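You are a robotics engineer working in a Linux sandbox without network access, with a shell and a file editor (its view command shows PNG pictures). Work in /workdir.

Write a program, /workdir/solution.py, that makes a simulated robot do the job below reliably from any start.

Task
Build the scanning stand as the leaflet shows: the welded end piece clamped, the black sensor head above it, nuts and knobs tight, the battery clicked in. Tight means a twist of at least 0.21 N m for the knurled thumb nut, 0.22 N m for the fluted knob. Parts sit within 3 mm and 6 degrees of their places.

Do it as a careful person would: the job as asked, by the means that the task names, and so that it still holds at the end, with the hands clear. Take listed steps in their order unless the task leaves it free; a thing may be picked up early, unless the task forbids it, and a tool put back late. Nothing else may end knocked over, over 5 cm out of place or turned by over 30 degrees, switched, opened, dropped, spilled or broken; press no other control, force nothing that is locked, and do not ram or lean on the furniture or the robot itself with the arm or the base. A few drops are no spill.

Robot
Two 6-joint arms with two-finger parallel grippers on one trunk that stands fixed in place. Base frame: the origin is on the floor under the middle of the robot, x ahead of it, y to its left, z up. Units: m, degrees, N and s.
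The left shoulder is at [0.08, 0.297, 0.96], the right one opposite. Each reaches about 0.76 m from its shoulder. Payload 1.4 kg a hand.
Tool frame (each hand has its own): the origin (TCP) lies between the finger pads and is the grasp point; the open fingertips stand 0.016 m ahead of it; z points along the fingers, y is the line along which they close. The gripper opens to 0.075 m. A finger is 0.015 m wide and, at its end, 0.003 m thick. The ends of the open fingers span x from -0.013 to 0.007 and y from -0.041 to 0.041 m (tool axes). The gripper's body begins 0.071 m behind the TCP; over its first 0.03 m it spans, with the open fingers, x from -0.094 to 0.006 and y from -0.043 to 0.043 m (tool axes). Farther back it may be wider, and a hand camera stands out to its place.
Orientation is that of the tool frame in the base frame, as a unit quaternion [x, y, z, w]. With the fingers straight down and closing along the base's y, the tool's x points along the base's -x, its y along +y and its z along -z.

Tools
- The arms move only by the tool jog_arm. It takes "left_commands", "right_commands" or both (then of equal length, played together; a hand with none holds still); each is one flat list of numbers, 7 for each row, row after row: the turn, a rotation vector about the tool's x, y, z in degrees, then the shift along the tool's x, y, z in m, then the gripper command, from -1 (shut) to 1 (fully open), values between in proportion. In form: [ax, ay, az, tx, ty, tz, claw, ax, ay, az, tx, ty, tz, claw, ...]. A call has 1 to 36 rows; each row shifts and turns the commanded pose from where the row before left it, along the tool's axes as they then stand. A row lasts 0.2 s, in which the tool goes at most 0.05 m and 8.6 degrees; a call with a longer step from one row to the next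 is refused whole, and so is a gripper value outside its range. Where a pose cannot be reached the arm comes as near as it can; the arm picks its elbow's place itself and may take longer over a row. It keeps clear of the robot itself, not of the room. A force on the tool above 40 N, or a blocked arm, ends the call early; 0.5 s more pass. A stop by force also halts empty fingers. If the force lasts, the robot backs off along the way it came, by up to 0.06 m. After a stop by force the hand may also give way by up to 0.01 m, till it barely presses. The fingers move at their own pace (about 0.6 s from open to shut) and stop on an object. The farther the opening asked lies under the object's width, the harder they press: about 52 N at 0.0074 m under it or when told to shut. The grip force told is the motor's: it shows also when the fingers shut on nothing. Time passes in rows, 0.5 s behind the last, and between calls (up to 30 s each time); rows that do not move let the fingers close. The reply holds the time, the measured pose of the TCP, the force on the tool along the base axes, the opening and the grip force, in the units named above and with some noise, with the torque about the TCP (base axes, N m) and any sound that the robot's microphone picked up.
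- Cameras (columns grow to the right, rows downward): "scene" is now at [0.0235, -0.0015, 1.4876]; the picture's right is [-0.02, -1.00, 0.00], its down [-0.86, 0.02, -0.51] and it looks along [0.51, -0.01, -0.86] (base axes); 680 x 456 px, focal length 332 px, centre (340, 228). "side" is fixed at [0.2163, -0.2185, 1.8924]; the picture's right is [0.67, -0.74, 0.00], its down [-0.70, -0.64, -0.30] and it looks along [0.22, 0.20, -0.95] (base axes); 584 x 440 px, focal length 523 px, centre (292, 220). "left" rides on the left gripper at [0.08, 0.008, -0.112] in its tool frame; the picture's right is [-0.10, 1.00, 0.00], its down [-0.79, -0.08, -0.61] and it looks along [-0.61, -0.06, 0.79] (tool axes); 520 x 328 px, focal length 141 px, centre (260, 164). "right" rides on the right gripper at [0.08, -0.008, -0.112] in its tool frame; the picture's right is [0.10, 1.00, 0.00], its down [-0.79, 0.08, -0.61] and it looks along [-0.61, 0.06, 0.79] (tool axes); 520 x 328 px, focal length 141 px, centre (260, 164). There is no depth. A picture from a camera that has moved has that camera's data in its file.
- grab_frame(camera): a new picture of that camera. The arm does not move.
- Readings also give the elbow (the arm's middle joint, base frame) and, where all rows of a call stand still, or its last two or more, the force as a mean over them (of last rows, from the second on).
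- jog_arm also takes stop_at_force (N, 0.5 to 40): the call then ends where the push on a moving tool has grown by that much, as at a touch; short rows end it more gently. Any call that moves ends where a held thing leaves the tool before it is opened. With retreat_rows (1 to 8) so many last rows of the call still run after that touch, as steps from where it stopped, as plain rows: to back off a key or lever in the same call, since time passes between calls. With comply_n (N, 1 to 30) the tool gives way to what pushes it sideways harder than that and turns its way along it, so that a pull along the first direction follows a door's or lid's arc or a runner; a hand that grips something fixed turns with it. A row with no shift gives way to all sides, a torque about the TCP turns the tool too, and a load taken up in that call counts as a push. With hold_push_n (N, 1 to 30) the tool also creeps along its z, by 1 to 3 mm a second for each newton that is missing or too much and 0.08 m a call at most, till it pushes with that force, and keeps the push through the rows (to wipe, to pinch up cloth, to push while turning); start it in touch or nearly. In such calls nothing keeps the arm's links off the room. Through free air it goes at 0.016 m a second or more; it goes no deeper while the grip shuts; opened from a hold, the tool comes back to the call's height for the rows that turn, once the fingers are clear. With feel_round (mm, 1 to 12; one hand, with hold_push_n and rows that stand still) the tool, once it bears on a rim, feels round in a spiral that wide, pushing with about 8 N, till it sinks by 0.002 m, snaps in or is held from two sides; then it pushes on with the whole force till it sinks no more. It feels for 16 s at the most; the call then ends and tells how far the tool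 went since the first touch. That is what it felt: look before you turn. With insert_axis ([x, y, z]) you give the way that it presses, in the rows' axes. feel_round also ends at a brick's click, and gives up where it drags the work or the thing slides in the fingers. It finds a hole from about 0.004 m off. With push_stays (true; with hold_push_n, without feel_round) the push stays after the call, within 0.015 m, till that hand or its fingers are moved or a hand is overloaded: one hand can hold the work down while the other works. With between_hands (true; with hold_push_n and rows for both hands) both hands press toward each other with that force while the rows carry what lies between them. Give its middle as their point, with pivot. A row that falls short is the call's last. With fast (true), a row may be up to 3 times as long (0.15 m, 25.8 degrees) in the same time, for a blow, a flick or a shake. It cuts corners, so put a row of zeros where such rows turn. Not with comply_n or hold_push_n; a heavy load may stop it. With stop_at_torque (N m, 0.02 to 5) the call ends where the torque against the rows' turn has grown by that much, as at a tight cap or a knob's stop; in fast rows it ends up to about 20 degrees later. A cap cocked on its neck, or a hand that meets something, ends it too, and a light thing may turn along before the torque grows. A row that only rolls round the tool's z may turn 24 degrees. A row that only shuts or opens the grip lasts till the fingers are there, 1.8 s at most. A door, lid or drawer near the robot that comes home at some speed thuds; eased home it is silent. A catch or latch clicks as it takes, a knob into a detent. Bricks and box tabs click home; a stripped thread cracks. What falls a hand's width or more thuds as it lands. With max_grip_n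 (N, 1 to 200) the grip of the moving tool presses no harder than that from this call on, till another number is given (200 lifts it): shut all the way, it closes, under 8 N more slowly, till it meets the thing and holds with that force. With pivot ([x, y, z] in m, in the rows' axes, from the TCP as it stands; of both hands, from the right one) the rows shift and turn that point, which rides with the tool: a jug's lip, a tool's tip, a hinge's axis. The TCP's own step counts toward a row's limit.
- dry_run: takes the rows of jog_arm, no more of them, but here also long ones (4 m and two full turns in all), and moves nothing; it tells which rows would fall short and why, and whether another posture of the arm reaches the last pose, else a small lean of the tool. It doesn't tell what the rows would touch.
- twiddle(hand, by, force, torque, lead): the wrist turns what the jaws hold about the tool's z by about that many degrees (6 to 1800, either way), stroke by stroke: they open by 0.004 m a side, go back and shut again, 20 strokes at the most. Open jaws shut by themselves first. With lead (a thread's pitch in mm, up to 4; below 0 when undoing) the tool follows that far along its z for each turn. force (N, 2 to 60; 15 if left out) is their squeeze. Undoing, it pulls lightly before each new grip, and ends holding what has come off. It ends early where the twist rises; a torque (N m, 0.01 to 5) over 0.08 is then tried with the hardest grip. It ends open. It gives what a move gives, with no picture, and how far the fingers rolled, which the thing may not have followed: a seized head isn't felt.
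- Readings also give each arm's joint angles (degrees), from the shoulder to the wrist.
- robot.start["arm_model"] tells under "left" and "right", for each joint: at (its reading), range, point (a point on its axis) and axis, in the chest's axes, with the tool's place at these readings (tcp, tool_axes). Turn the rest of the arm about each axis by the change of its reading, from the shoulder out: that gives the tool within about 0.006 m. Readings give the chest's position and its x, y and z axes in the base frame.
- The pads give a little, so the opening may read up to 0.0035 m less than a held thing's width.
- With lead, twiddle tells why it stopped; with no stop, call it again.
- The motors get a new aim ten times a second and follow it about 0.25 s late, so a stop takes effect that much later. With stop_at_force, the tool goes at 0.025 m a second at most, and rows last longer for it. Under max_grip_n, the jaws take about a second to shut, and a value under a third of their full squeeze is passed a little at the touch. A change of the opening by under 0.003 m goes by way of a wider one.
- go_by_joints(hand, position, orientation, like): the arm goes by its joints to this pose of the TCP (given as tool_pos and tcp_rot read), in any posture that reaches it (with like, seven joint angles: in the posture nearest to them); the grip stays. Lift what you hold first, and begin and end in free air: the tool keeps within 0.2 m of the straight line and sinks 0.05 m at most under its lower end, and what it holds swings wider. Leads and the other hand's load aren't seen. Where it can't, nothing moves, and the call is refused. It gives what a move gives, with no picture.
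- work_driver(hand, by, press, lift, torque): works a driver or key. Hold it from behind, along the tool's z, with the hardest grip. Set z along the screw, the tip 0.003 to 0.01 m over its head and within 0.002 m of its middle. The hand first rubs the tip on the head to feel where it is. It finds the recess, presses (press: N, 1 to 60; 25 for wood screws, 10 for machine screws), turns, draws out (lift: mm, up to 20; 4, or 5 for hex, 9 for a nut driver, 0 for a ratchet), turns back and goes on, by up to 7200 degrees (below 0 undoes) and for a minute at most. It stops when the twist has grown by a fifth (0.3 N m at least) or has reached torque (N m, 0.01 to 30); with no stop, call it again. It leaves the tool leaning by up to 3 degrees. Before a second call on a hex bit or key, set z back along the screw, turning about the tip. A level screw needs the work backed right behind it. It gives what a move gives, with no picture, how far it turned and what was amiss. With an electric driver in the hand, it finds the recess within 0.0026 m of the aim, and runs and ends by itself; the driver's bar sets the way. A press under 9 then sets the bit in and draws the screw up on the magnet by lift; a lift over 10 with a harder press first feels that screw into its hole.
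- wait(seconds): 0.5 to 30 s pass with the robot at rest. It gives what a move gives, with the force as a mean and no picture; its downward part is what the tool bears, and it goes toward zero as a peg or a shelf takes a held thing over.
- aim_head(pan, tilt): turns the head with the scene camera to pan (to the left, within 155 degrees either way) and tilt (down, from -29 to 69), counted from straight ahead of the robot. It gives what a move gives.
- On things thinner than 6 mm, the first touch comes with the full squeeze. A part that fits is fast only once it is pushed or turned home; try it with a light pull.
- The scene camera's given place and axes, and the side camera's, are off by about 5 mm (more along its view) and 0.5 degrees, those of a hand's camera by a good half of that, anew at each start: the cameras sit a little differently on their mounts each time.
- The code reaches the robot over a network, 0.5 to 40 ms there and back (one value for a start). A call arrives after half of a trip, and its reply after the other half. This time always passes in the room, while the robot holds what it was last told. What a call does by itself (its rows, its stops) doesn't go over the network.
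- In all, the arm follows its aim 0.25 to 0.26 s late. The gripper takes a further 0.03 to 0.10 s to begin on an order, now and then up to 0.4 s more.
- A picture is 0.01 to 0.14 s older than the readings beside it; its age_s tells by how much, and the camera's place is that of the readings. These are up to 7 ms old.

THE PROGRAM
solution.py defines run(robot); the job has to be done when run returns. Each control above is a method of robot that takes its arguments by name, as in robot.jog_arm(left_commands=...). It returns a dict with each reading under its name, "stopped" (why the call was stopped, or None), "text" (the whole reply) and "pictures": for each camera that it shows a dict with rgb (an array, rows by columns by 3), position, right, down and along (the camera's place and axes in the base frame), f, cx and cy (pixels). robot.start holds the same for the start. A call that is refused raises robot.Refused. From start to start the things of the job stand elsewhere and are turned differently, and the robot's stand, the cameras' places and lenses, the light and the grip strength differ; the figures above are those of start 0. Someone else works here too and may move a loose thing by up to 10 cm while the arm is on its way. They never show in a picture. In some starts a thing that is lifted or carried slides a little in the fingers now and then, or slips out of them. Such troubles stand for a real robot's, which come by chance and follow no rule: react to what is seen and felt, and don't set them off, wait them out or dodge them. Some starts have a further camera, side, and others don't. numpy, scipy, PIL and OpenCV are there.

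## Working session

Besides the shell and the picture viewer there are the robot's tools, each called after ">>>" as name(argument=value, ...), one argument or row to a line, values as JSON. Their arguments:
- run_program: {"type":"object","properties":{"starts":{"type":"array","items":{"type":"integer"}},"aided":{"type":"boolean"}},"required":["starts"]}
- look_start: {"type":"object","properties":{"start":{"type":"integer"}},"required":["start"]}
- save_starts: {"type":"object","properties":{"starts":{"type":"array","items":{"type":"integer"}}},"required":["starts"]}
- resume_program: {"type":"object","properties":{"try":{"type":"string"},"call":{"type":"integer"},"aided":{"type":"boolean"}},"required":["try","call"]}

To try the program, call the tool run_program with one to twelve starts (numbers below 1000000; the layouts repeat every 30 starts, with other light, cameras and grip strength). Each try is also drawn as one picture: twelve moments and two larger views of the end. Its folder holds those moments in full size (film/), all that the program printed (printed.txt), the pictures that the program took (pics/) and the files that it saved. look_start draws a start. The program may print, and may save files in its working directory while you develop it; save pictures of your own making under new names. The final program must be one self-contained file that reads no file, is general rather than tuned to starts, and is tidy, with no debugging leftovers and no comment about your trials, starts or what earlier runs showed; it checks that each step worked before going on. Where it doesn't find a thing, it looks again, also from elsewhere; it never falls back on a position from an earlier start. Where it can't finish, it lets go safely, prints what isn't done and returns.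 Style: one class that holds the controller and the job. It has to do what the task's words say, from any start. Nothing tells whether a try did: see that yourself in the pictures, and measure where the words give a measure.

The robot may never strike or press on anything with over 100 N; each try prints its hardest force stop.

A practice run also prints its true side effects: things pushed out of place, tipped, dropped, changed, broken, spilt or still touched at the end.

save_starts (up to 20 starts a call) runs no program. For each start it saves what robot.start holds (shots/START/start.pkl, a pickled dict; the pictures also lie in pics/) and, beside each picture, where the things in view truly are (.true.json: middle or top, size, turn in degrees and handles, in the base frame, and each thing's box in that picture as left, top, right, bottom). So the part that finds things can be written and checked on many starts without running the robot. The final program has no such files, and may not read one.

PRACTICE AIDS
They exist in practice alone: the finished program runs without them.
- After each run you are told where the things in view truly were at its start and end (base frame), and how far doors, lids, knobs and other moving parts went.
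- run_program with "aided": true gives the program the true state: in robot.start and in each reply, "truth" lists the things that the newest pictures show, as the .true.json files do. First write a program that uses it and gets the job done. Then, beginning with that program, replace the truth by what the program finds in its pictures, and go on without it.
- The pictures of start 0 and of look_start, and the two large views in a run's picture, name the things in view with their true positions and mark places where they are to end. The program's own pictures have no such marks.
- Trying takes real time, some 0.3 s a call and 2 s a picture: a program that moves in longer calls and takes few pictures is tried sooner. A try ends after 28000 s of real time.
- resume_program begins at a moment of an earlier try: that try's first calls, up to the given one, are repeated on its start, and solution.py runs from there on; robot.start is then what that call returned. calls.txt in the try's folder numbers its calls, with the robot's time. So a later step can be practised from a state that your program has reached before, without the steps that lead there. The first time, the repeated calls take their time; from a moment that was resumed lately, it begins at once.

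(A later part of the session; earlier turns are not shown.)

```bash
cd /workdir/dev; cat /tmp/a1.txt | tail -1; for f in e12.py e13.py e14.py e15.py res.sh build.sh; do echo "== $f"; cat $f; done; cat p70_motion.py
```

```text
strap clamp 3 ['p54 p54 p22 OK', 'p54 p22 OK', 'p54 p22 OK', 'p54 p54 p22 OK']
== e12.py
class Over(BaseException): pass
def run(robot):
    global BENCH
    P=[t['centre'] for t in robot.start.get('truth') or [] if t['name']=='square post']
    BENCH=np.array([round(P[0][0]-.595,2)+.482,round(min(p[1] for p in P)-.286,2),.74]) if P else np.zeros(3); log('bench',BENCH*1e3)
    s=Dbg(robot); fit_part=s.fit_part; rec=s.recover
    def capped(*a):
        if s.robot.t>CAP: raise Over
        s.checkpoint(); fit_part(*a)
    def recover():
        rec()
        if s.robot.t>CAP: raise Over
    s.fit_part=capped; s.recover=recover
    try:
        s.build()
        log('END',s.robot.t)
    except Over: log('OVER',s.robot.t)
    except Exception: log(traceback.format_exc())
CAP=4000
== e13.py
class Over(BaseException): pass
def run(robot):
    global BENCH
    P=[t['centre'] for t in robot.start.get('truth') or [] if t['name']=='square post']
    BENCH=np.array([round(P[0][0]-.595,2)+.482,round(min(p[1] for p in P)-.286,2),.74]) if P else np.zeros(3); log('bench',BENCH*1e3)
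    s=Dbg(robot); fit_part=s.fit_part; rec=s.recover
    def capped(*a):
        if s.robot.t>CAP: raise Over
        s.checkpoint(); fit_part(*a)
    def recover():
        rec()
        if s.robot.t>CAP: raise Over
    s.fit_part=capped; s.recover=recover
    try:
        s.build()
        log('END',s.robot.t)
    except Over: log('OVER',s.robot.t)
    except Exception: log(traceback.format_exc())
CAP=800
== e14.py
class Over(BaseException): pass
BENCH=np.array([0.532, 0.05, 0.74])
def run(robot):
    import base64,zlib
    open('state405.pkl','wb').write(zlib.decompress(base64.b64decode(b'eJzsvQmYFdXV9Y8yOCRxQo1DxIAjChqcNWqBOKAgOKBAohLmRkYZFOcWRUQRRFpRURGQ2QEQEQEpBDVGjYoDUdGoYOKsiLNG/UPfs6ufuy+nV906a9/vy/+Lz/uk3759ub+quqfOWXvtfXaV17qlQZMalf9dXrHvyDpdyjr17dKtYuT2fQf36X/xAQM69e3ar88BHfv37NKr9/qXt+nYsUe3vt0GdBrUb0DHLuv/p2JsRdmmI7fv2LFzz0GFfxpZV31Mlx6HHVIxsvZpzU9a/3NsxbCKMyo2YH+T96+TN4ysPXBQp0HdNrylbOvrt+3++Lju03Ya9O0Wb261tGL3KTNqjKzZs2+Xiuu3mTFwyPGLD76q/dBdvj1q1Rs3Nhs8csuyTgM7Du7Zd9DBB1W0rDFy8w3/b7ce3QZUXF+7w3uzptUYPHKXvCNT/F07dux/8ZCOg/vmzrvjmd26dT2z2wWDu224NuvPePuRv1YvndJg0kc1Ww9ffz77tqyxnrhj7uM7duk3oNsBfQb3HtSz04ABnS6uGPnrjgO6denXd+CgAYO7DNpwiWpXvrNi5GZ9u+beMnb9EQ+raL5J54rcx23SstawirJ6I2t3HXRx/w2skZsOPqRixHW5v9YcucnRFa1btz7ll/X/Vf5PyxqDKjqPaL7NZh83/fmwow5rc1eNua2nXXLH0xXrX25Zq+H6/722ovOGKz9y8+49hwwaPKDbwIpz138JtTd8/MCKkVuf2bNP/97dWnfq021g/06VZ9cw9zXV7ta1x/p3lO1W9vsNh1jWQA6wbcvfXFtRts/ITbsfUXVgZftv5LCO+32DGjV2rnX2Vo3n/j2+r9O8tyveXx1duv0DJ717yb1xjbz/1qrfa5Tn/5S/J+9L/v5+o/FXPnXIo5Fwdv/uqvX/97Y559+Vv79uzrm/8rq9VKLz+VuJOI+ac+QDrDlv5X6PS/T9mHNy9+lLJTqf18059XPzQYmu22ozzrXdDryj7kWr3H3znrp/Cj4fcJLjiuTvt/zt/uvXbbEwqv/l1d/e+tUr5pyLNpkz45D3njPntD9y3tMXLonNOVvGO3+3zUu3mnNe7jCtVd+z5sXWnLljZvaafeBfzTlqXMckTvK7Z1ybcdS4NuOocW3GUePajKPGtRlHjWszzoJ6wz4+fcE/I5LujfTfZV0QDkn3Qg5J90IOSfemPJ9g3ZuSE6x7IUc+wJpD0r1pvx9zDkn3pr1/zDkk3ZvyugXrXsjJn68rPPO0f172cdxxJzqexCnQ8cLReqf6z0HcgusZ+fSOFUfrHSuO1jtWHK13rDha71hxtN6x4qj7NAL3T5T/U3+ufl/V/aPnneo/v/Bzqv+5NvLoKnOOrAvWHKerSnQ+fysR51FzzsY/n89xusrDo38/5hynq0p0Pq+bc5yuKtF1W23GUXoHzddx/s/087XO/1T/+QW/F30+u1f//dA4YLzROPdXf/+Qz8c7H5A53vmNxtn45/M5b1W//rC/H3POfdXrA/b9Y86pX71+I183rx4N5jyk/Hj1eWn1iZfjyy9YcXS+xIqj8z9WHJ3PsuLo/JwVZ5jKN1pxNlSqjKwzsF/vnl03lKaUHe7qTzbr0m9A324DNlaBsnnLmtdWlDUb0Xzpxk2be2P9uhzWxkVPwfuTk9u4+XRvrF/3vD/yvD/5/NzJ9+/dqe9GS23qtKzlTtRdtYJZY+OrXdVsow5QfwvatSv4ltTrNfTr+Z9f+K27E49zJ9qlX+9+gwdUtB5Zq6xT7+4bOeGawypPd6fO22y4bVdqM8ENlj49u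3bt3a2af97O3fP5V6EidxS1B/Qb3LdrxYjBnTutv/T9evYd9P//MVbWMePFqjOgU9eeg9dfoF3X36NdOvXuVFkE2Kz55lcsG1N/ygXvRxXXbiguq92n04BeGy8Wy13G497ZzF8K5ivd8pVa+UqjfKVMvtIjX6mQr7THV4rjK53xlbr4SlN8pSS+0g9fqYavtMJXCuErXfCVGvhKA3ypfF/q3Zcq96W2faloX+rYl+r1pWZ9qVRf6tOXqvSlFn2pQF/qzpdq86XGfKksX+rJlyrypXZ8qRhf6sSX6vClJnypBJ/177Pqfda6zwr3Wdc+q9lnDfusXJ/16rNKfdamz4r0WYc+q89nzfmsNJ/15bOqfNaSzwryWTc+q8VnjfisDJ/14LMKfKG9LxT3hc6+UNcXmvpCSV/o5wvVfKGVLxTyhS6+UMMXGmxQDIM7F4qAWiJjy3PvQ8GD/Md/X0VlQbzEGGVHFRzrqUu3rixvX69YanSvU2PLf0zuf8yWj8Q9TxrZtvmYJ6P/zPjipVM7N9XBkB5B5fk//ebpFo3bPV9zalkknHkfnXHCrAPsOTVG7XxY3eeeMOe0avLO3pf2tOfc9srU366pY89Zc1GfzVveu9ycc+Cuh3w/t5k959IlP3y4y9vLzDl/7fT4G0Mvs+dsX/u6Zz/a2Z7TcXrrxWc88rg5Z1bLHe5f2Nae8+1nq+5qsG6pOaf5zZNGXT/anjPq0J5Xrmtkz5k3p+M78ypi+3n0u08ev+aFJeac9469ZHLbLe05lw7bbNieJzxmPx88V9H9qysX29+n2zVo8cTCRfb3T4cHG1Z8vdCc88aEo3/V9Q/2nIH//tsnB/d61JyT+32BOWfSwPcefPmdR8w5Ry68YMzkXe05K2r8MmDg2fPNOTl9/XCJdO88c87tlXrUnvOHSp34kDnn6Ur9Ntecc16lrppTIr0zu0Q6xJ6T0wcPlGjdvt+cc1/lejrLnLOqcp2bac7ZsvL36SVaF6aZc3pVztdTShTX31ui+HSSOeebynnnHnPOGZXzwd3mnNmV9+l4c06dyt9vM+d0rRzXt5hznq0cbzeXaByMMudsVfn7dSW6bkNLdD5DSsQps9e97r8SnU9cou/HnOPGW4nO5zpzznG5+cCcszw3v5lz3HxtznHrjznHrafmHKcPzDk/5PROie7TSeYcp0fNOTk/ZIo5x8UL5hwX/5hzXDxnznHxqTnn8ly8bc5pnfMPzDk35vwQc04uzrLnOL/KnJOLT+eac3J554dKNI/OM+dsmvN7zTk5P+Rhc47z40u0LjxiznH5khKtPwvMOS6fVaJ1bqE55/hcvrFE6+kic862uXywOefiXH7bnPPvXL6+RPrAnjM/V09hzhmdqw+xv39y9S7mnO9y9TvmnJm5eqQS6Sp7Tt1cvViJ9Js9x9XzlUgnLjfnuHrLEunRJ8w5rh7WnOPqe805rl65RH6IHWerxnPv+nza/Gj51/ueM3qZrr8u+HzASY5LjrP8hyvOXzxobFn029ef//bMNQ+bc3bfsDGjnj1nnyab3/e7P80z5xz41p51rrrlIXPO4SOa/eVfL8415zQ99LyFJ//antPi3Uu2f+CkOeac024c13e7q2ebc2YPKBvz6WUPmnMef2biCfO/vN+cs6LBqu+vOP8+c07lMHh3pjln3fpP3ab9DHPOpvsP3/H156eZc7a7eun6kTDVnFM5DBbfa845uPK/yeac42/o/f6PMyaac9qumTL+id/fY87524VLJuxy4F3mnI/23rCg3mHOyemqceacytv027HmnFaVC/dN5pxK+TblBnPOrpWCZ5g5J7eD9wpzztFvt1mvEAaYc3I/25eKE5fouplz3Dgw57hxbc5ZkbtPzTlu3jHn7JObR805bl0w53yWW+fMOW7dNuecndMh5hynq8w5Tieac/bI6V5zTt2cjjfnuLjEnOPiLHOOixvt5+tcHGzOcXG9Ocf5FOYc57uYc5yPZM5xvpg5x/l85hznW9rrg5wPa85xvrI5x/nk5hzn+5eKI3FJTOIkv3vyC2YclV8w46j8ghlH5RfMOCq/YMZR+QUzjsovmHFUfsGMo/ILZhyVXzDjqPyCGUflF8w4Kr9gxlH5BTOOyi+YcVR+wYyj8gtmHJVfMOOo/IIZR+UXzDgqv2DGUfkFM47KL5hxVH7BjKPyC2YclV8w46j8ghlH5RfMOCq/YM2JS3TdzDkqv2A9rs05Kr9gPe+Yc1R+wXpdMOeo/IL1um3OUfkFa11lzlH5BTOOyi+YcVR+wTouMeeo/IJ13Gg/X+fnF6zjenOOyi9Y+y7mHJVfsPbFzDkqv2DtW9rrg/z8grWvbM5R+QUzjsovGOuqRyJSn/pI/13tx4hIfeohh9SnHnJIfeohh9SnH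nJIfeohh9SnHnJIfeohh9SnHnJIfeohh9SnHnJIfeohh9SnHnJIfeohh9SnHs/XnD71eB7l9KmHHFKfejzvcPrU4/mA06ce36ecPvX4/uH0qYccUp96yCH1qYccUp96yCH1qYccUp96yCH1qYccUp/6lLo3uH885JD61EMOqU895JD61EMOqU99Sr0T3D8+pQ6x55D61Kdct4P71EMOqU895JD61EMOqU99ynUhuE895JD61EMOqU895JD61EMOqU895JD61EMOqU895JD61EMOqU895JD61KccB8F96iGH1Kc+5XUL7lOf8nyC+9Sn5AT3qce61/1XovOJS/T9mHNIferT3j/mHFKfesgh9alPO1+bc0h96tOup+YcUp96yCH1qU95nwb3qU+rR805pD71aeMFcw6pTz3kkPrUQw6pTz3kkPrUQw6pTz3kkPrUQw6pTz3kkPrUQw6pTz3kkPrUp5xHg/vHQw6pTz3kkPrUQw6pT33KdSG4fzzkkPrUp1x/gvvUQw6pT33KdS64fzzkkPrUp1xPg/vUQw6pTz3kkPrUQw6pT31KfWDPIfWphxxSn3p8/3D61EMOqU895JD61KfUVfYcUp/6lPrNnkPqU59SJwb3j4ccUp/6lHo0uK875JD61EMOqU895JD61EMOqU895Eg9ef0vr/721q8qFMfHK/i9gDOh57DpTRv2LOB8esLA1X1fGGPOGdDkyTtubHujOSf3+3BzzqTLhp74aVxuzrno+GVHHPXxIHNOq91/efrg+/9ixYlJ41p+h5zAcZ2aEziuU3MCx3VqTuC4Ts0JHNepOYHj2svRfb8WnvzrTfcffmu08c9B3IL1IvL1/bLi6L5fVhzd98uKo/t+WXF03y8rju77ZcXRfb+sOLrvlxVH9/2y4ui+X1Yc3ffLiqP7fllxdN8vK47u+2XF0X2/rDi675cVR/f9suLovl9WHN33y4qj+35ZcXTfLytOTleNM+fovl9WHN33y4qj+35ZcXTfLyuO7vtlxdF9v6w4uu+XMScu0XUz5+i+X8bj2pyj+34ZzzvmHN33y3hdMOfovl/G67Y5R/f9MtZV5hzd98uKo/t+WXF03y/juMSco/t+GceN9vO16vtlHNebc3TfL2PfxZyj+34Z+2LmHN33y9i3tNcHqu+Xsa9sztF9v6w4uu+Xra5K8nNR6+rzGFH+T/25+n3ePGB0YfV5GRpncvV5JhoH5M1onIHV5wFpHJDXpHFAnjaYI/UU+fdPwb8r+Jzqf66NfPUh1hypd7HmSP2ONUfqkaw5Ul9lzZF6MWuO1L9Zc6Sez5rj+tmZc1w/O3OO62dnznH97Mw5rp+dOcf1s7Ofr139tfk86urJrTmun539vOPq/c3nA7d/wfw+dfsxzO8ft7/EmuP62ZlzZP+PNcf1szPnyP4sa47sN7PmyP45a47rZ1ci3TvPnOP62ZlzXD87c47rZ2fOkf3BpdE7s0ukQ+w5rp9didbt+8050i/AmiP9D6w50s+hNOvCNHOO62dXorj+3hLFp5PMOa6fnTlH+tVYc6T/jjVH+glZc6Q/kjXH9bMr0TgYZc6RflyluW5DS3Q+Q0rEKbPXve6/Ep1PVKLvx5wj/RNLdP+Yc1w/O3OO62dnzpH+oyVaf8w50h+2RPrAnOP62ZXoPp1kzpH+yqXxQ6aYc6T/dYniH3OO9CcvUXxqznH97Mw5rp+dOcf1szPnuH525hx5/kJp4tO55hzXz65E8+g8c47rZ2fOcf3szDnyfJkS5RfMOfL8n9KsPwvMOfJ8ptKscwvNOa6fXYnW00XmHNfPzpzj+tmZc1w/uxLpA3uO62dnznH97OzvH/f8RmuO62dnznH97Eqkq+w5rp9difSbPUeeT1ui+kRzjjw/uET1o+Yceb5ziep7zTny/O3S+CHmnDhlPXmc/7Pg8wuOw9PvCdXH0zjp+n6Fc8D+BRonXd+vcE66vl/hnHR9v7JzwP0Te37XHPWz8P4B8wGNA+Y3GgfM1zQOWH9oHLCe0jhAH9A4QO/QOEC/0TjbV69HaZyO1etrGmdW9fECjfNt9fEPjdO8+niOxhlVfXzKm6+rj7d582j1/gGN8171fghv3qne3+HNB9X7Vbz7tHr/jXf/VO8n0jhvVO+P0jjA76Vxtqjev6ZxgB9P44D8Ao0D8iU0Ts/q8z9k3evNZ9E4t1efn6Nx/lB9vpHGebr6/CmNA/LBZL3jzW+TdYg9p1X19QfkddtbT0HjgPoQGgfUu9A4oH6HvC5465FonF7V11eR43pvvRg5PvXWv9E431Rfz0fjgPpEGgfUW9I4oH6UxgH1sDTOs9XX95LHgbdemcYB9dfk6+atJyefj7c+nszx1vvzdK/7r0Tn49uPwf5+zDlgvwz7/jHnH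Ff9fiYaZ3n1+7PY87U5B+yfY6+n5hywv5HG+aH6/Zrk+9S7/5StR805PavfH8yOF8w5YP82O54z54D99TTO5dX3C6BxWlff/4DGubH6fg7kOMueA/ptkONTb/8QGufA6vuhkOdRb38XGmfT6vvVkP0Qb/8dGgf0EyKvC97+SDQO6PdEXn+8/atoHNCPi7zOefuL0TjHV98vjbyeevu/0TjbVt/Pjsa5uPr+fDTOv6vvN0jWB/ac+dX3g6RxRlff35J3/1Tfr5PG+a76/qM0zszq+6mSdZU9p271/W7J+s2eA/oRk3Wit78yjQP6RZP1qLf/NY0D+nnTOKA/OY0D+q2T/RA7jnrOg/Lj9f4I/R/aL+F9boUZRz2Hw4yjnitixlHPSTHjqOe+mHHUc2zMOOq5PGYc9ZwhM456bpIZRz0HyoyjnmtlxlHP6TLjqOeOmXE2zX+Omhlnu/znwplxGuQ/586Mo57bZ8ZRzyE047TNf66iGUc9J9KM81H+cy/NODldNc6cs3/+c0nNOOo5q2ac1/OfG2vGUc/BNeOo5/qacdRzis046rnL1pyoRNfNnKOe8209rs05K/Kfw24975hz3POdzTluXTDnuOc7m3Pcum3Occ93Nuc4XWXOcTrRnOOe72zOcc93Nue4uMSc4+Isc46LG+3n61wcbM5xcb05x/kU5hznu5hznI9kznG+mDnH+XzmHOdb2uuDnA9rznG+sjnH+eTmHOf7m3PeOOzAEWfOmBwNeK53h7pHzEjyGE9N6rP1Dg8vje8s++Tmjx79PC2v4PWGE7df0mtc+2jr13Z/bsroyVH9g+q+XmfwdDPO+S2nnrbfuZOjk1768+MTFlTVj7ab8cDU1Ze/Fp9840Ev9Lrp08ycXR3nw5uW7fjutpOj1feduN0/N7XjPL78lpV/mj0pWnPYo82+7DA14XxX95bo+0vWxNfu2e6Gvbt8GHzdvliz+03jjpgUndL/oTZvPzbFjPPYNqu/nPXAxGjHuwY/9OXBVZwxuc+PP87xMnN2d5w9Tnlzk9u2mxid9Ngvvf+w+F4zzp6vtG5yf897ot3XvtRo5p+qOMflvv94UG48BF+3K84dWOsfPSZEdx36+bq/bG3HeeauWq9u/vld0bfTB1/0rzcnJxx3f8bP5u7XzJz6jtOw5+mvfF52Z9TolO4LD19uxxlxyN0vr1x9B+LEoZwPf/nopcfOuR1dt2DOIU0vm/z5mnEF48DNN7HMP1k5Mu/0/vr0E3oPuTWqp8Y1m9N3i8PvvXXvW6IT1X16g7tPv3TzT1bOgY5z5GX7L+372diCeYfNWfHqg8PHvXFzwTy6zn3+jY6XlbOH4xy04xM/bPPxmIJ1gc1Zfen5l9Tad0zBOvcX9/2f6MZDVs5ujvNOncl1Boy5qWDdZnMqPn1w60sb3VSgQ95w9+d4d79m5eznOP/p2GD/aN3oAl1lxVnW/anXd/+xQL8l809WTkN13epu8vs/NVoy04zzthsHn/7lHxeMvaRqH0s3t76dEDgOfu0477pxfdq1n/z+rD/cZ8Zp4u7TNv+5+Ivo9SrOu05/3B54n+7vOC+4eeejZVeuOXPw/Wacw908Wu/Wx66Mfrlf66ro48B5VHRVL7cufDr44Kc2vegBM875bp3boflf6ox4rYrj5hsZD5k5hzvOwW7dHvdT86Yv7fGgGUd0yDHXP7bo1LMf1DokWhGoQ3Z2nOucrtrsw+eG/NjPjrOv04k+Dksn/s3pXt91Y3Eudzpej4Pj3TjoHajj/6DiEj2u2RyJs/R9Ot7dp28Fxlk7qLhxdzXvsDkSB3+s5lGJF8cExsEy7yx1cf3pal1gcz5wPsUZap27zH3/xwX6FDKuxXf5TK3bbI74SFqHLMrXIZk5RzqO+GLLla6y4jj9FildRfff3HUz48g4cPot4Vj5b6fnxrUZR/y303L3acKx8t+cfjPjyDzq9FukdBXdf3PrghlHrXMJx8p/c+u2GeeZfB0SKR1C99+crjLjjMjXiT4OzX8D143mv+lxYOW/7ajGtZX/9pm6T638Nz3vWPlveh618t/0umDlv+l1zsp/0+u2lf+mdYixL2bOcT6f1lV0/835lmact/N92IRj5b+tyfnKZhzx397L+eQJx8p/c76/Gefw/DyG1lV0/83lT8044r+5/GnCsfLfXN7MjKPygFqH0P03l9c04+ybn6ct4LD9N991Y/tvehxY+W96XFv5b/o+tfLfdlDzjpX/drKaR638t9VqXbDy395V65yV/3aiWret/DetQ6x8sQuUrmJznH6La59y8K9u6tQi4TyTrxMzc/bI12/xNRd137zRyZ3NOE6/xQ0Hv3n1XVv3TThd83V8MMfFJfGCbuOOevPhQWYcF2fFc3eoGR/008UJ5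1OnP0aRfDEXN8blpzRp89JbV5hxXBwcb7du9G3jbr3KzBfrk9Nv8akX9Jh77+CrzTi9cvot/mzKLg899uM1CUf0e6/AdW6ffN8l/nL0jDtW73utGcfpt/iGZaOve3HdtVqHsH2xeP4xf79seIfh1j4f4gT7Ys63RNctmON82PgrNQ7En+gUqOP3ztdvBeOazXH6LW6t7tPR7j79LDDOqp+v3wrmHTbH6beCefRr9/nXB8bBjfPzMgXrApvj8kzxo2qd6+C+/5MCfYqd8/VbfKBat9kcp9/iG5QO+Wt+HjAzZ598/RbvrHSVFeenkys5seIE+2L7qOvm9JsZR8aB02+xGgcRaxzIuJ6fG9dmHLlPH8jdpwnnA6c/xgbepw0cZ52bdy7PzTtmnCVuHt06N4/Gah6NWPPonm5daJVbF8w4e7l17tPcOmdWl3alW7edfjPjKB1iVpe2X76uMuNcn68TCzjzSTrxI6d7R3quG4tzqNPxX6lxwPbFVFxixlFxVsJx8030fmCcJXkziRvrqnmHzZE4+Go1j7r5JropMA6WvPPBLq5foNYFNmeN8ykeV+tc7/w8UzDH5U/jY9W6zebc4nykW5QO+Ze7P0N9JO2L7XZKvq6y4ljvPxX/zXr/qfhveh9LmVvfjg8cB+K7iP+m9+WwOeK/gX1GwT6fzDtg31QwR+ZR6/2nsi5Y7z+Vdc56/6n4b9b7T8V/s95/Kv6b9f5T8d+s95+K7rXefyr+mx4Hp7hx0CZQx8t9Kv6b3n/K5oj/pvefunrb+LvAOEvV3RbMO2yO+G9gH38wR+J60JcgmCM+BeizkJkjukp8F9A3IpgjPhLQIcHXTXwxoKtoHOv9p3LdrPefyjiw3n8q49p6/6ncp9b7T8V/s95/Kv6b9f5T8d+s95+K/2a9/1T8N+v9p6JDrPefiv9mvf9U/Dfr/afiv1nvPxX/zXr/qcQl1vtPJc6y3n8qcaP1/lOJg633n4r/Zr3/VPw3vf/U+RQRy6cQ/03vP2VzxH/TOoTli/1R+WJ6/6kVx3r/aUX+dTPjiP+m97FY+W96X46V/wb2GdH8N7Bviua/We8/VeuCef2b9f7TQ/LXbTPOh/k6xLz+zXr/acN8nWhe/2a9//SKfB2fcKz8N73/1Mp/0/tPrfw3Pe9Y+W9gHz/NfwN9CWj+G+izQPPfQN8Imv8GdAjbFzPnWO8/Vb6lGUf5sAnHyn+z3n8q96n1/tN1+b6/GWdJfh5D6yq6/2a9/1T8N+v9p1fm583MOCoPqHUI3X+z3n96fX6etoDD9t+s958emp9HTzhW/pv1/lNV55BwrPw36/2nEgdb7z8V/816/6n4b3r/qZX/pvefWvlvWodY+WJ6/ymb0/mJL8/s/czcqM7BV1+8suzRxOd7kbQvdBfH+Xn73oNveWxu9Fa3s488bTM7zszWDz7S7t650RcPX3L/72Ys8OXRM3NEx/e64LFdHrpibhTtsfbVP7a246zcctoPn5+6nlM2o89T3z+ScFY6/TEx8D49wnE+36V3u622mxutu2bqoMWz7Dhtm5w6Yqe/z4najR8+9anuVRy2L7Z561Nu2urKOVH/Wa1q/ms/Q87Ymvvevt+caNXxh62p/8P8hNPG6fcjA9c5qVM9q8bFpy14YXZ0Z4/jT7z8FTtOz9PueuKaC2ZHLSYOvy5aVMWR+GpFoA4RXdX06v7X/Lz17GjNF7/MKHvAjvOH3sOvW3vOg4gTrBPfWdF48/dufwBdt2BOnQEXrr3srfsLxkErNw5aBOp46Ss1sVWnZov2ub9gXLM5k1a+3P/FK+5D92lwnLX5Ns9fsXj1LDTvBHNeOfqm1S+2n1Uwj77nPv/WwDi4uePUOneXO3/z7syCdYHNeXP0p38efuXMgnVusPv+jwv0KX66J8f586tbNDj2kJnRWrVuszkPt7hp6rJNZhbokEUkX0zm0Y8/LP9w+w9mRLWVrrLiNK4x+9FzninQVVFonznRVXLdzv77m9+v3n+hGUfGQfPLFwzb8fqFWldFLB9WxvXXWzc/99v37Dhyn371zIgnex+5yFfnEDzvvOzmneMeGLnkwuF2nM3cPLpq3KyRvZ9bpOdRmi820a0Ly4f/+8DWmy8249zj1rl2n/2nzbZHVnGaOv0+NHCdO1Gt27c9+9knD59nxxEd8smYWTO/vGix1iE0X0x01WnNDh7xzDV2HNGJgBOsE0X3gusWzBEdr8eB0/ERS8dLXNJejWs2ZzMXZz2h7tOhEi9uHxZn1VJx45tq3mFzPnNxMJhHg+PGV11c/03160Iw53znU3yj1rkJ7vs/MtCn2Ff5LserdZvNER9J6xB2XzbxxQ5QuorNcfotdvotUrqK5os5/Ra762bGcfotdvrNl0cP9sWcfoudf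jPjOP0Wf527TxOOirMycyTOcnFj7OYdM46Lg2M3j5rVpbm4PnbrghnH+RSxW+cSjupTHzwOauf0W+zWbTPO2zn9FjsdUlDH9VSgDmmYr99ip6vMOE6/eTksnej0m/e6sThOv6FxEBw3bpbTb2hch3Ny+q3gPnV+f7wyMM5Svn/BvMPmuDxGwTyq8hjBHJeXKVgX2ByXZypY59i+mNNv8fFq3WZznH4r0CFsX8zpt/gApausOC5/qnUVzReT6+Z8SzOOjAOXP9W6iuaLybh2vrIZR+7Tpjmf3FfnEOwjybzjfH8zjsyj7XN5DLO6NJc/jS/I5WXsOG6dezOXZ0o4bF9M1m2XNzPjiA5xeUCzujTRVS6vacYRnQg4wb6Y8y3RdQvmOB+2YBy4vGbUIlDHq/xpvEqNazZH4qz+1d+nwXGWxI3tqp93gjkSB4N5NJhT28X1x1a/LgRz3nI+xbFqnWM/F0F8l7Vq3WZzxEfSOsTKF6utdBWbs8Pyue/tcMWt8Y/H7f/JguMKnrMavC/0z0d0f32vD86KGv9pmz02e+3WeI9Dp/1xzR1VfVcG5uvrzJxWjtNrs08vf3rYuPiAIR9GPWtVcVx9ajw+cFz3dpxNR467Z+ilt8WrD604YOSIqn41E5zOeSNwPmjrOJ/UrnvbhdNvj49/e6+rZh1UxTnG6cMbAufRTo5zZ/1dv6//3R3xI3W/fXdu7SqOxAmLAtcfGQe/veyVB+49807EybxuC+epcW9ufdrkuwqu21Huut0ZqHfOcJzZ27bf7PgX7y4YB9PcOHg+UCfK99Pi1k33+/nJCWhcZ+bIuF4+sd+yt4+8B92nmTlyn7bpc3en17rfg+ad4HEgnCPWbnbSJWu9z5EO5sh12/bnG75tc9tMfd0i1nWTcVB70clf/u2AWXocRKxxMMeN69N/urvWtBlVHPHh/xU4rk9ynL+6+3Ttmb+ZO7xGVX+KZm49uDTwPu2v5p3Ldj/69PLG9+l5J2LNOzKPao7kl/4aOI/KOPjUrQvgumXm9FfrHBgHmTknqXW7jhrXX7nPvz5w3T5d6RBwnwZ/P6KrjlTzTo3Jue//jkBddYXiuPnN5/PR9Ju7bpG1fnPzW2St39y4jqz1m7tPI2v95uadgvwPW78BDk2/6etmpd/0OLDSb2Bc0/QbuE9p+g3MOzT95nSiLw6m6Tene/V1o+s3p+P1OKDrNxeXRNb6zcVZkbV+c3FjgT/K1m+aY6XfwHWj6TcwDmj6rbEa11b6DdynNP32g5p32Prtro77Lz2g4ZzolL6rj2vY17tPInjd/sf3Y/vP3W5OdF6Pe84/dpcqzj+m5+7PLoHXrZ3jDH/+zZ2Pe392tOa6x3tv8kLVPpYjcvWp8dmB4+Asx+nc+KAxL8+YHcXv7/jezWOqOO7z4yMC62GF80HrM8feet7sqN/ijjc26F7F6erWg9emh92nZzvOjydtu2jWlrOjGWc/fczUNlUctn5buPqEXW/t8SDiBM+j777y+PlL4wcKrts57rr9MD1sXThC5tHf1up3YsMHCsbBxW4cbLl92Do3wnEmvvrAuT0fuL9gXP/HraPXhD7vUObrK5vOvq7d/QX3qayjzQJ1iKwLFz607bY37Xc/mneCx4FwPnritLVbPOmtIw7myHV79dmbn/5qp4X6ukWs6ybj4LSZFzzVpOtCPQ4i1jj4xI3rwS1/1+aeiVWcMjd/Nggc1/3UffrkhS9P2ebvC/X8Fr0WeJ+eread6988/+uRaxbqeYem32QeBZzgeVTWBXDdgtcFWef0OJB1lLXOybqtx7V8PmvdFh2i71OnQyKWDhFdBead4HHg5rfYccz8Nze/xe66RZ51IThecPNb7MZB5FnnMnPU/Ba7cR2p+S1uEDiu1fwWu/s0stJvbn6L3bxj...
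< truncated lines 46-58 >
..._exc())
== e15.py
BENCH=np.array([.482,.1,.74])
class Over(BaseException): pass
def run(robot):
    s=Dbg(robot); s.restore('/workdir/runs/036_start64/state871.pkl'); v=s.overview()
    with open('/workdir/runs/036_start64/log.pkl','rb') as f:
        for _ in range(87): d=pickle.load(f)
    m=grown(cover(v,[(KINDS['square post'].shape,F) for F in (pose((.149,.081,.017),(64,-48,-68)),POST_RACK[1])]),4)>0
    v.rgb[m]=cv2.imdecode(d['png'],1)[m]; s.before=v
    def capped(*a):
        if s.robot.t>2100: raise Over
        s.checkpoint(); s.fit_part(*a)
    try: log('END',s.persist(capped,'square post',0,tries=6),s.robot.t)
    except Over: log('OVER')
    except Exception: log(traceback.format_exc())
== res.sh
# res.sh RUN CALL NSTEPS [SECONDS]: dev build that resumes a checkpoint and does the next steps
cd /workdir/dev
python3 - "$@" <<'P'
import sys,base64,zlib,u,numpy as np
run,n,k=sys.argv[1:4]; s=int(run.split('start')[1]); cap=(sys.argv+[900])[4]
P=[t for t in u.truth(s%30) if t['name']=='square post']; B=[round(P[0]['centre'][0]-.595,2)+.482,round(min(p['centre'][1] for p in P)-.286,2),.74]
open('e14.py','w').write(f'''class Over(BaseException): pass
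BENCH=np.array({B})
def run(robot):
    import base64,zlib
    open('state{n}.pkl','wb').write(zlib.decompress(base64.b64decode({base64.b64encode(zlib.compress(open(f"/workdir/runs/{run}/state{n}.pkl","rb").read()))!r})))
    s=Dbg(robot); s.restore('state{n}.pkl'); t0=robot.start['t']; fit_part=s.fit_part
    def capped(*a):
        if s.robot.t>t0+{cap}: raise Over
        s.checkpoint(); fit_part(*a)
    steps=[(n,i) for n in KINDS for i in range(len(KINDS[n].seats)) if not any((p.name,p.seat)==(n,i) for p in s.parts)][:{k}]
    try:
        for st in steps:
            if not s.persist(capped,*st,tries=6): break
        log('END',s.robot.t)
    except Over: log('OVER',s.robot.t)
    except Exception: log(traceback.format_exc())
''')
P
sh build.sh e14.py
== build.sh
cd /workdir/dev; if [ -z "$1" ]; then cat p[0-9]*.py > ../solution.py; else cat p[0-9]*.py dbg.py "$@" > ../solution.py; fi; python3 -m py_compile ../solution.py
# -------------------------------------------------------------- the job

WIDE_OPEN = 0.075
MOVE_COST = 2.5
PUSH = 2.5
RUN_UP = 0.003
OVERHEAD = 0.085
FIRM_TWIST = 0.48
TALL = 0.06


class StandBuilder:
    """Finds the parts, and puts them together in the leaflet's order."""

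    def __init__(self, robot):
        self.robot = robot
        self.mishaps = (RuntimeError, LookupError, ValueError, robot.Refused)
        self.chance = np.random.default_rng(0)
        self.fixtures = [(TABLE, ORIGIN), (PLATE, ORIGIN), (RACKS, ORIGIN)]
        self.trunk = []
        self.parts = []
        self.scene_pose = None
        self.before = None
        self.lost = {}
        self.carrier = ORIGIN
        self.clicked = False
        self.arms = [self.new_arm('left', 1), self.new_arm('right', -1)]
        self.read(robot.start)

    def new_arm(self, name, side):
        stand = pose((0.06, 0.3 * side, 0.96))
        return Record(name=name, side=side, stand=stand, foot=stand, mount=None, errors=USUAL,
                      spread=np.diag(DOUBT ** 2), joints=None, command=None, synced=False,
                      drag=np.array([-DRAG, DRAG]), ways=np.zeros(6), opening=WIDE_OPEN,
                      signs=(-side, 1, 1, 1, side, side), part=None, hold=None)

    # ---------------------------------------------------------- moving

    def read(self, reply):
        """Takes the readings of a reply into the arms' state."""
        self.clicked |= 'snap' in reply.get('text', '').partition('heard')[2]
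        for arm in self.arms:
            arm.gap = max(0.0, reply[f'{arm.name}_finger_gap'])
            arm.force = np.array(reply.get(f'{arm.name}_mean force')
                                 or reply[f'{arm.name}_wrist_force'])
            arm.moment = np.array(reply[f'{arm.name}_moment'])
            angles = np.delete(reply[f'{arm.name}_joint angles'], 2)
            tool = chain((angles - ZERO_READINGS) * arm.signs)[-1]
            tool[:3, 3] = reply[f'{arm.name}_tool_pos'] - arm.stand[:3, 3]
            before, arm.joints = arm.joints, joints_for(tool)
            if arm.command is None:
                arm.command, arm.synced = arm.joints, False
            if before is not None:
                self.forget(arm, np.exp(-np.abs(arm.joints - before).max() / 20))
            arm.sides = np.tanh((arm.command - arm.joints) / DRAG * 2)
            self.locate(arm)
        return reply

    @staticmethod
    def locate(arm):
        arm.tool = true_tool(arm, arm.errors)
        arm.posture = arm.joints + joint_errors(arm.errors, arm.joints, arm.sides)
        if arm.part:
            arm.part.pose = arm.tool @ arm.hold

    @staticmethod
    def forget(arm, kept):
        """Lets the part of the hand's error that follows no rule fade to this share."""
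        share = np.ones_like(DOUBT)
        share[WANDER] = kept
        arm.errors = arm.errors * share
        arm.spread = arm.spread * np.outer(share, share) + np.diag((1 - share ** 2) * DOUBT ** 2)

    def send(self, arm, commands, **options):
        """Plays these joint commands, one or more rows each; returns the last reply.

        A nearly straight elbow is moved slowly, since the hand then lags its readings.
        """
        if not arm.synced:
            self.sync(arm)
        commands = np.array([arm.command, *np.clip(commands, LOWEST - RESERVE, HIGHEST + RESERVE)])
        claw = float(np.clip(2 * arm.opening / WIDE_OPEN - 1, -1, 1))
        aims, rows = chain(commands)[-1], []
        lags = np.abs(np.diff(straightness(commands[:, 2] - STRAIGHT))) * 14
        for aim, goal, lag in zip(aims, aims[1:], lags):
            count = 1 + int(max(np.linalg.norm(goal[:3, 3] - aim[:3, 3]) / 0.048, lag,
                                np.linalg.norm(turn_between(aim, goal)) / 8.4))
            steps = between(aim, goal, np.arange(count + 1) / count)
            rows += [[*turn_between(ORIGIN, change), *change[:3, 3], claw]
                     for change in inverse(steps[:-1]) @ steps[1:]]
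        for first in range(0, len(rows), 36):
            flat = np.ravel(rows[first:first + 36]).tolist()
            reply = self.robot.jog_arm(**{f'{arm.name}_commands': flat}, **options)
            if reply['stopped']:
                break
        arm.command = None if reply['stopped'] else commands[-1]
        self.read(reply)
        if arm.part and arm.gap < max(arm.grip.width - 0.007, MM):
            part, arm.part = arm.part, None
            self.lose(part, 'slipped out of the fingers')
        return reply

    def sync(self, arm):
        """Gives the arm an absolute command, so that it is known where the next rows start."""
        aim = arm.stand @ chain(arm.command)[-1]
        elbow_up = (arm.command + (0, -5, 10, -5, 0, 0)) * arm.signs + ZERO_READINGS
        try:
            self.read(self.robot.go_by_joints(
                hand=arm.name, position=aim[:3, 3].tolist(),
                orientation=Rotation.from_matrix(aim[:3, :3]).as_quat().tolist(),
                like=np.insert(elbow_up, 2, 0).tolist()))
            arm.synced = True
        except self.robot.Refused:
            arm.synced = False

    @staticmethod
    def leads(arm, postures, ways):
        """How far the command must lead the readings, for friction and for what the hand holds."""
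        lead = arm.drag.mean(0) + ways * (arm.drag[1] - arm.drag[0]) / 2
        if arm.part:
            kind = arm.part.kind
            lead = lead + strain(postures, apply(arm.hold, kind.shape.middle), kind.weight * Z)
        return lead

    def follow(self, arm, path, free=True, **options):
        """Moves through these true postures.

        In free air the friction is learnt from how far the joints trail at the end.
        """
        if leeway(arm, path[-1]) < min(leeway(arm, arm.posture) - 3, -4.5):
            raise RuntimeError(f'the {arm.name} arm does not reach so far')
        ways = []
        for step in np.diff(path, axis=0, prepend=[arm.posture]):
            arm.ways = np.clip(arm.ways + step / DRAG * 6, -1, 1)
            ways.append(arm.ways)
        readings = path - joint_errors(arm.errors, path - arm.errors[OFFSET], np.array(ways))
        commands = readings + self.leads(arm, path, np.array(ways))
        reply = self.send(arm, [*commands, commands[-1]], **options)
        if free and reply['stopped']:
            raise RuntimeError(f"the {arm.name} arm was {reply['stopped']}")
        if free and np.linalg.norm((chain(readings[-1])[-1] - chain(arm.joints)[-1])[:3, 3]) > 0.03:
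            arm.command, arm.synced = arm.joints, False
            raise RuntimeError(f'the {arm.name} arm fell short of its way')
        if free:
            weights = np.clip([-arm.ways, arm.ways], 0, 1)
            arm.drag = np.clip(arm.drag + 0.5 * weights * (readings[-1] - arm.joints),
                               [-2.5 * DRAG, -0.3 * DRAG], [0.3 * DRAG, 2.5 * DRAG])
        return reply

    def bear(self, arm, frame, force, rows=2):
        """Commands the held part to this pose, and so far beyond it as to exert this force."""
        tool = frame @ inverse(arm.hold)
        aim, lower = posture(arm, np.array([tool, shifted(tool, -2 * MM * Z)]))
        arm.ways = np.clip((lower - aim) / DRAG * 6, -1, 1)
        command = (aim - joint_errors(arm.errors, arm.joints, arm.ways)
                   + self.leads(arm, aim, arm.ways)
                   + strain(aim, apply(arm.hold, arm.part.kind.tip), force))
        return self.send(arm, np.linspace(arm.command, command, rows + 1)[1:])

    def glide(self, arm, tool, step=0.012, **options):
        """Moves the tool straight to this pose."""
        count = 1 + int(max(np.linalg.norm(tool[:3, 3] - arm.tool[:3, 3]) / step,
                            np.linalg.norm(turn_between(arm.tool, tool)) / 6))
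        tools = between(arm.tool, tool, np.arange(1, count + 1) / count)
        return self.follow(arm, posture(arm, tools), **options)

    def lift(self, arm, height, **options):
        self.glide(arm, self.stretched(arm, arm.tool, height * Z), **options)

    def open_to(self, arm, opening, **options):
        arm.opening = min(opening, WIDE_OPEN)
        return self.send(arm, [arm.command] * 2, **options)

    def bodies(self, arm=None, without=None, alone=False):
        """All that may stand in the way of this arm, or in a camera's view."""
        skipped = (without, arm and arm.part)
        unseen = [part for name, part in self.lost.items() if arm and name == 'square post']
        return (self.fixtures + (self.trunk if arm else [])
                + [(part.kind.shape, part.pose) for part in self.parts + unseen
                   if not any(part is other for other in skipped)]
                + [body for other in self.arms if other is not arm and not alone
                   for body in arm_bodies(other)])

    def travel(self, arm, tool):
        """Moves the tool to this pose, round everything on the bench."""
        self.sync(arm)
        corners = self.route(arm, tool)
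        places = chain(corners)[-1][:, :3, 3]
        rows = np.maximum(np.linalg.norm(np.diff(places, axis=0), axis=1) / 0.04,
                          np.abs(np.diff(corners, axis=0)).max(1) / 8)
        marks = np.r_[0, np.cumsum(rows + 1e-6)]
        count = int(marks[-1]) + 4
        pace = np.minimum(np.minimum(np.arange(count), np.arange(count)[::-1]) + 1, 3)
        stops = np.cumsum(pace) / pace.sum() * marks[-1]
        self.follow(arm, np.stack([np.interp(stops, marks, one) for one in corners.T], 1))

    def route(self, arm, tool, strays=0):
        """The corners, as postures, of a short way with room to spare."""
        bodies, gap, load = self.bodies(arm), max(arm.gap, arm.opening), np.zeros((0, 4))
        if arm.part:
            points = apply(arm.hold, arm.part.kind.shape.marks)
            load = np.c_[points, np.full(len(points), 2 * MM)]
        ends = np.array([arm.posture, posture(arm, tool)])
        at_ends = arm_room(arm, ends, gap, bodies, load)
        nodes = np.vstack([self.detours(arm, end, strays) for end in ends])
        nodes = np.r_[ends, nodes[arm_room(arm, nodes, gap, bodies, load) > 0.004]]
        places = chain(nodes)[-1][:, :3, 3]
        low = ramp(arm_room(arm, nodes, gap, bodies[:1], load, OVERHEAD), OVERHEAD, 0.04)
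        lengths = (np.linalg.norm(places[:, None] - places, axis=2) + 0.03
                   + np.abs(nodes[:, None] - nodes).max(2) * 0.002)

        @cache
        def spare(first, second):
            count = 3 + int(lengths[first, second] / 0.012)
            postures = np.linspace(nodes[first], nodes[second], count)
            away = np.linalg.norm(chain(postures)[-1][:, None, :3, 3] - places[:2], axis=2)
            free = arm_room(arm, postures, gap, bodies, load)
            return np.where(free > (at_ends - MM + 0.15 * away).min(1), np.inf, free).min()

        for wanted in (0.022, 0.012, 0.004):
            costs = lengths + 2 * np.maximum(low[:, None], low) * apart(places[:, None], places)
            while True:
                earlier = dijkstra(costs, indices=1, return_predecessors=True)[1]
                if earlier[0] < 0:
                    break
                way = [0]
                while way[-1] != 1:
                    way.append(earlier[way[-1]])
                tight = next((leg for leg in zip(way, way[1:]) if spare(*leg) < wanted), None)
                if tight is None:
                    return nodes[way]
                costs[tight] = costs[tight[::-1]] = 0
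        if strays:
            raise LookupError(f'the {arm.name} arm finds no free way')
        return self.route(arm, tool, strays=60)

    def detours(self, arm, joints, strays):
        """Postures above and behind this one, also with the wrist straight, and some at random."""
        tool, plain = true_chain(arm, joints * [(1, 1, 1, 1, 1, 1), (1, 1, 1, 1, 0, 0)])[-1]
        shifts = pose([up * Z - back * spin(Z, joints[0])[:3, 0]
                       for up in (0.03, 0.08, 0.14, 0.21, 0.3) for back in (0, 0.04, 0.11, 0.22)])
        nudges = pose(self.chance.normal(-0.03 * Z, (0.03, 0.01, 0.02), (strays, 3)),
                      self.chance.normal(0, (5, 15, 5), (strays, 3)))
        postures = posture(arm, np.r_[shifts @ tool, shifts @ plain, tool @ nudges])
        return postures[leeway(arm, postures) > 0]

    @staticmethod
    def stretched(arm, tool, shift):
        """This tool pose shifted by so much, or as far as the arm gets."""
        tools = pose(np.outer(np.linspace(0, 1, 13), shift)) @ tool
        return tools[np.cumprod(leeway(arm, posture(arm, tools[1:])) > -1.5).sum()]

    def parking(self, arm):
        return arm.foot @ chain(np.array([48 * arm.side, -3, 9, -42, 0, 0.0]))[-1]

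    def park(self, arm):
        if np.linalg.norm(arm.tool[:3, 3] - self.parking(arm)[:3, 3]) > 0.04:
            self.travel(arm, self.parking(arm))
```

```bash
cd /workdir/runs; for s in 140 143; do echo == $s; n=$(grep -n "no hand can get" 047_start$s/out.txt | head -1 | cut -d: -f1); sed -n "$((n-22)),$((n+1))p" 047_start$s/out.txt | grep -v "look#\|inspect ->" | cut -c1-150; grep -c "no hand can get" 047_start$s/out.txt; done; grep "RAISED" 047_start139/out.txt | cut -c1-110 | uniq -c
```

```text
== 140
recover n1183 t2039 
CHECKPOINT 1187 real 2021 cpu 269
fit_part n1187 t2045 square post 0
  survey n1187 t2045 square post
    scene#241
    inspect n1190 t2052 square post R
      measured square post [-199.8  162.2   12.2   67.0   71.8  -65.5] 1.8 true-mine [138.4 143.0  12.3] yaw -172.0
  scene#244
  inspect n1199 t2079 square post
    measured square post [-184.4   -8.6   10.8  -73.1   67.1   73.4] 1.9 true-mine [137.4 141.5  12.4] yaw -172.0
  plan n1205 t2090 square post target[   0.0 -148.0   22.0    0.0    0.0    0.0] seat 0
  fetch n1205 t2090 square post
    dragging -> R
    dragging -> R
    rake n1205 t2090 square post
      raking -> R
      RAISED rake RuntimeError('no hand can get at the square post') 
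recover n1205 t2090 
2
== 143
fit_part n73 t178 rest button 0
  inspect n73 t178 rest button
    measured rest button [-152.5 -107.3    5.7    0.6   76.1    0.3] 1.8 true-mine [404.0 378.4   5.0] yaw 25.0
  plan n79 t187 rest button target[ 27.0 -50.0   8.0   0.0   0.0   0.0] seat 0
  fetch n79 t187 rest button
    lifting -> right grip[-12.7  -5.7  29.4 -22.7 105.1  16.8] -> [  37.3 -267.6    9.9   52.4   90.7  -90.7] seat None c2.5 q[ -4.7  61.4 -22.5 -31.3
    dragging -> right grip[-24.6 -12.0  27.4 -26.6  84.5  46.1] -> [-176.4 -128.6    5.7    0.6   76.1    0.3] seat 0 c6.4 q[  16.6   30.1   55.1 -119
    inspect n79 t187 sensor bridge
      guesses -> 1.9 [-155.8   -0.2   13.3    0.2   -0.1   90.1]
      measured sensor bridge [-155.8    0.1   13.0    0.3    0.3   90.0] 2.9 true-mine [-0.3 -0.1  1.0] yaw -90.0
    fetch n87 t221 sensor bridge [-139.0 -107.4    9.0]
      dragging -> R
      dragging -> R
      rake n87 t221 sensor bridge
        raking -> R
        raking -> R
        RAISED rake RuntimeError('no hand can get at the sensor bridge') 
recover n87 t221 
1
      3     RAISED inspect LookupError('the rest button is not where it was') 
      2       RAISED inspect LookupError('the rest button is not where it was') 
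      1     RAISED inspect LookupError('the rest button is not where it was') 
     10       RAISED inspect LookupError('the rest button is not where it was') 
      1     RAISED pick LookupError('the rest button has been moved') 
      1       RAISED inspect LookupError('the rest button is not where it was') 
      1     RAISED pick LookupError('the rest button has been moved') 
      1       RAISED inspect LookupError('the rest button is not where it was') 
      1   RAISED fit_part LookupError('the rest button slipped out of the fingers') 
      1       RAISED inspect LookupError('the rest button is not where it was') 
      1     RAISED inspect LookupError('the welded end piece is not where it was') 
      1   RAISED fit_part LookupError('the right arm finds no free way') 
      3     RAISED put_down LookupError('the right arm finds no free way') 
```

```bash
cd /workdir/runs; grep -n "RAISED\|!!\|^fit_part.*post\|measured square post\|measured sensor" 047_start140/out.txt | cut -c1-150 | head -50; echo; grep -n "RAISED\|!!\|^fit_part\|^lay_out.*button\|survey" 047_start139/out.txt | cut -c1-100 | head -42
```

```text
24:    RAISED inspect LookupError('the rest button is not where it was') 
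30:    RAISED inspect LookupError('the rest button is not where it was') 
36:    RAISED inspect LookupError('the rest button is not where it was') 
42:    RAISED inspect LookupError('the rest button is not where it was') 
169:      measured square post [114.0 350.3   4.0   0.3  -0.5   0.8] 2.1 true-mine [-0.2  0.1 -0.5] yaw -90.0
186:      RAISED fetch RuntimeError('the left arm fell short of its way') 
315:      RAISED insert RuntimeError('the square post does not go into its seat') 
396:      RAISED insert RuntimeError('the square post does not go into its seat') 
479:      RAISED insert RuntimeError('the square post does not go into its seat') 
481:    !! n488 stopped in row 1 (left hand): the force on the tool changed by as much as was asked; the commanded pose now lies on the row's line, as
1118:fit_part n1174 t2019 square post 0
1123:    RAISED inspect LookupError('the square post is not where it was') 
1126:fit_part n1187 t2045 square post 0
1132:      measured square post [-199.8  162.2   12.2   67.0   71.8  -65.5] 1.8 true-mine [138.4 143.0  12.3] yaw -172.0
1138:    measured square post [-184.4   -8.6   10.8  -73.1   67.1   73.4] 1.9 true-mine [137.4 141.5  12.4] yaw -172.0
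1146:      RAISED rake RuntimeError('no hand can get at the square post') 
1149:fit_part n1209 t2121 square post 0
1154:    measured square post [-181.7   -8.8    5.2  -74.5   63.8   70.9] 2.0 true-mine [134.9 141.6  17.4] yaw -172.0
1164:      measured sensor bridge [-166.4    1.7   13.5   -1.0   -1.1   95.4] 2.2 true-mine [-0.4  0.4  0.5] yaw -85.0
1172:        RAISED rake RuntimeError('no hand can get at the sensor bridge') 
1175:fit_part n1228 t2208 square post 0
1180:    RAISED inspect LookupError('the square post is not where it was') 
1183:fit_part n1241 t2234 square post 0
1190:      measured square post [-64.1 285.8  11.6  56.3  66.3 -68.2] 2.2 true-mine [-2.7 17.7 -2.7] yaw -172.0
1196:    measured square post [-64.4 287.8  11.1  56.2  65.7 -68.4] 2.4 true-mine [-2.1 15.6 -3.0] yaw -172.0
1233:fit_part n1291 t2334 square post 1
1239:    measured square post [ 113.2  285.3    4.1    0.2   -0.1 -179.7] 1.9 true-mine [ 0.0  0.6 -0.6] yaw -90.0
1302:    measured sensor bridge [-166.4    2.6   11.8    0.6    1.4   95.2] 3.0 true-mine [-0.8 -0.7  2.2] yaw -85.0
1537:    RAISED insert RuntimeError('the fluted knob does not go into its seat') 
2020:      !! n2169 None | heard: snap

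19:survey n54 t112 rest button
24:    RAISED inspect LookupError('the rest button is not where it was') 
31:survey n69 t145 rest button
36:    RAISED inspect LookupError('the rest button is not where it was') 
45:fit_part n91 t254 rest button 0
49:    RAISED inspect LookupError('the rest button is not where it was') 
52:fit_part n101 t269 rest button 0
53:  survey n101 t269 rest button
58:      RAISED inspect LookupError('the rest button is not where it was') 
62:      RAISED inspect LookupError('the rest button is not where it was') 
74:    RAISED inspect LookupError('the rest button is not where it was') 
77:fit_part n138 t368 rest button 0
78:  survey n138 t368 rest button
83:      RAISED inspect LookupError('the rest button is not where it was') 
87:      RAISED inspect LookupError('the rest button is not where it was') 
95:      RAISED inspect LookupError('the rest button is not where it was') 
107:      RAISED inspect LookupError('the rest button is not where it was') 
113:      RAISED inspect LookupError('the rest button is not where it was') 
117:      RAISED inspect LookupError('the rest button is not where it was') 
123:      RAISED inspect LookupError('the rest button is not where it was') 
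127:      RAISED inspect LookupError('the rest button is not where it was') 
137:      RAISED inspect LookupError('the rest button is not where it was') 
141:      RAISED inspect LookupError('the rest button is not where it was') 
210:fit_part n338 t854 rest button 1
250:fit_part n374 t901 rest button 2
263:    RAISED pick LookupError('the rest button has been moved') 
266:fit_part n391 t944 rest button 2
267:  survey n391 t944 rest button
272:      RAISED inspect LookupError('the rest button is not where it was') 
291:    RAISED pick LookupError('the rest button has been moved') 
294:fit_part n425 t1043 rest button 2
295:  survey n425 t1043 rest button
300:      RAISED inspect LookupError('the rest button is not where it was') 
323:  !! n460 stopped in row 8 (left hand): the held thing left the tool; the commanded pose is now 
324:  RAISED fit_part LookupError('the rest button slipped out of the fingers') 
327:fit_part n465 t1159 rest button 2
328:  survey n465 t1159 rest button
333:      RAISED inspect LookupError('the rest button is not where it was') 
402:fit_part n550 t1322 locating pin 0
477:fit_part n628 t1444 locating pin 1
520:fit_part n669 t1498 welded end piece 0
525:    RAISED inspect LookupError('the welded end piece is not where it was') 
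```

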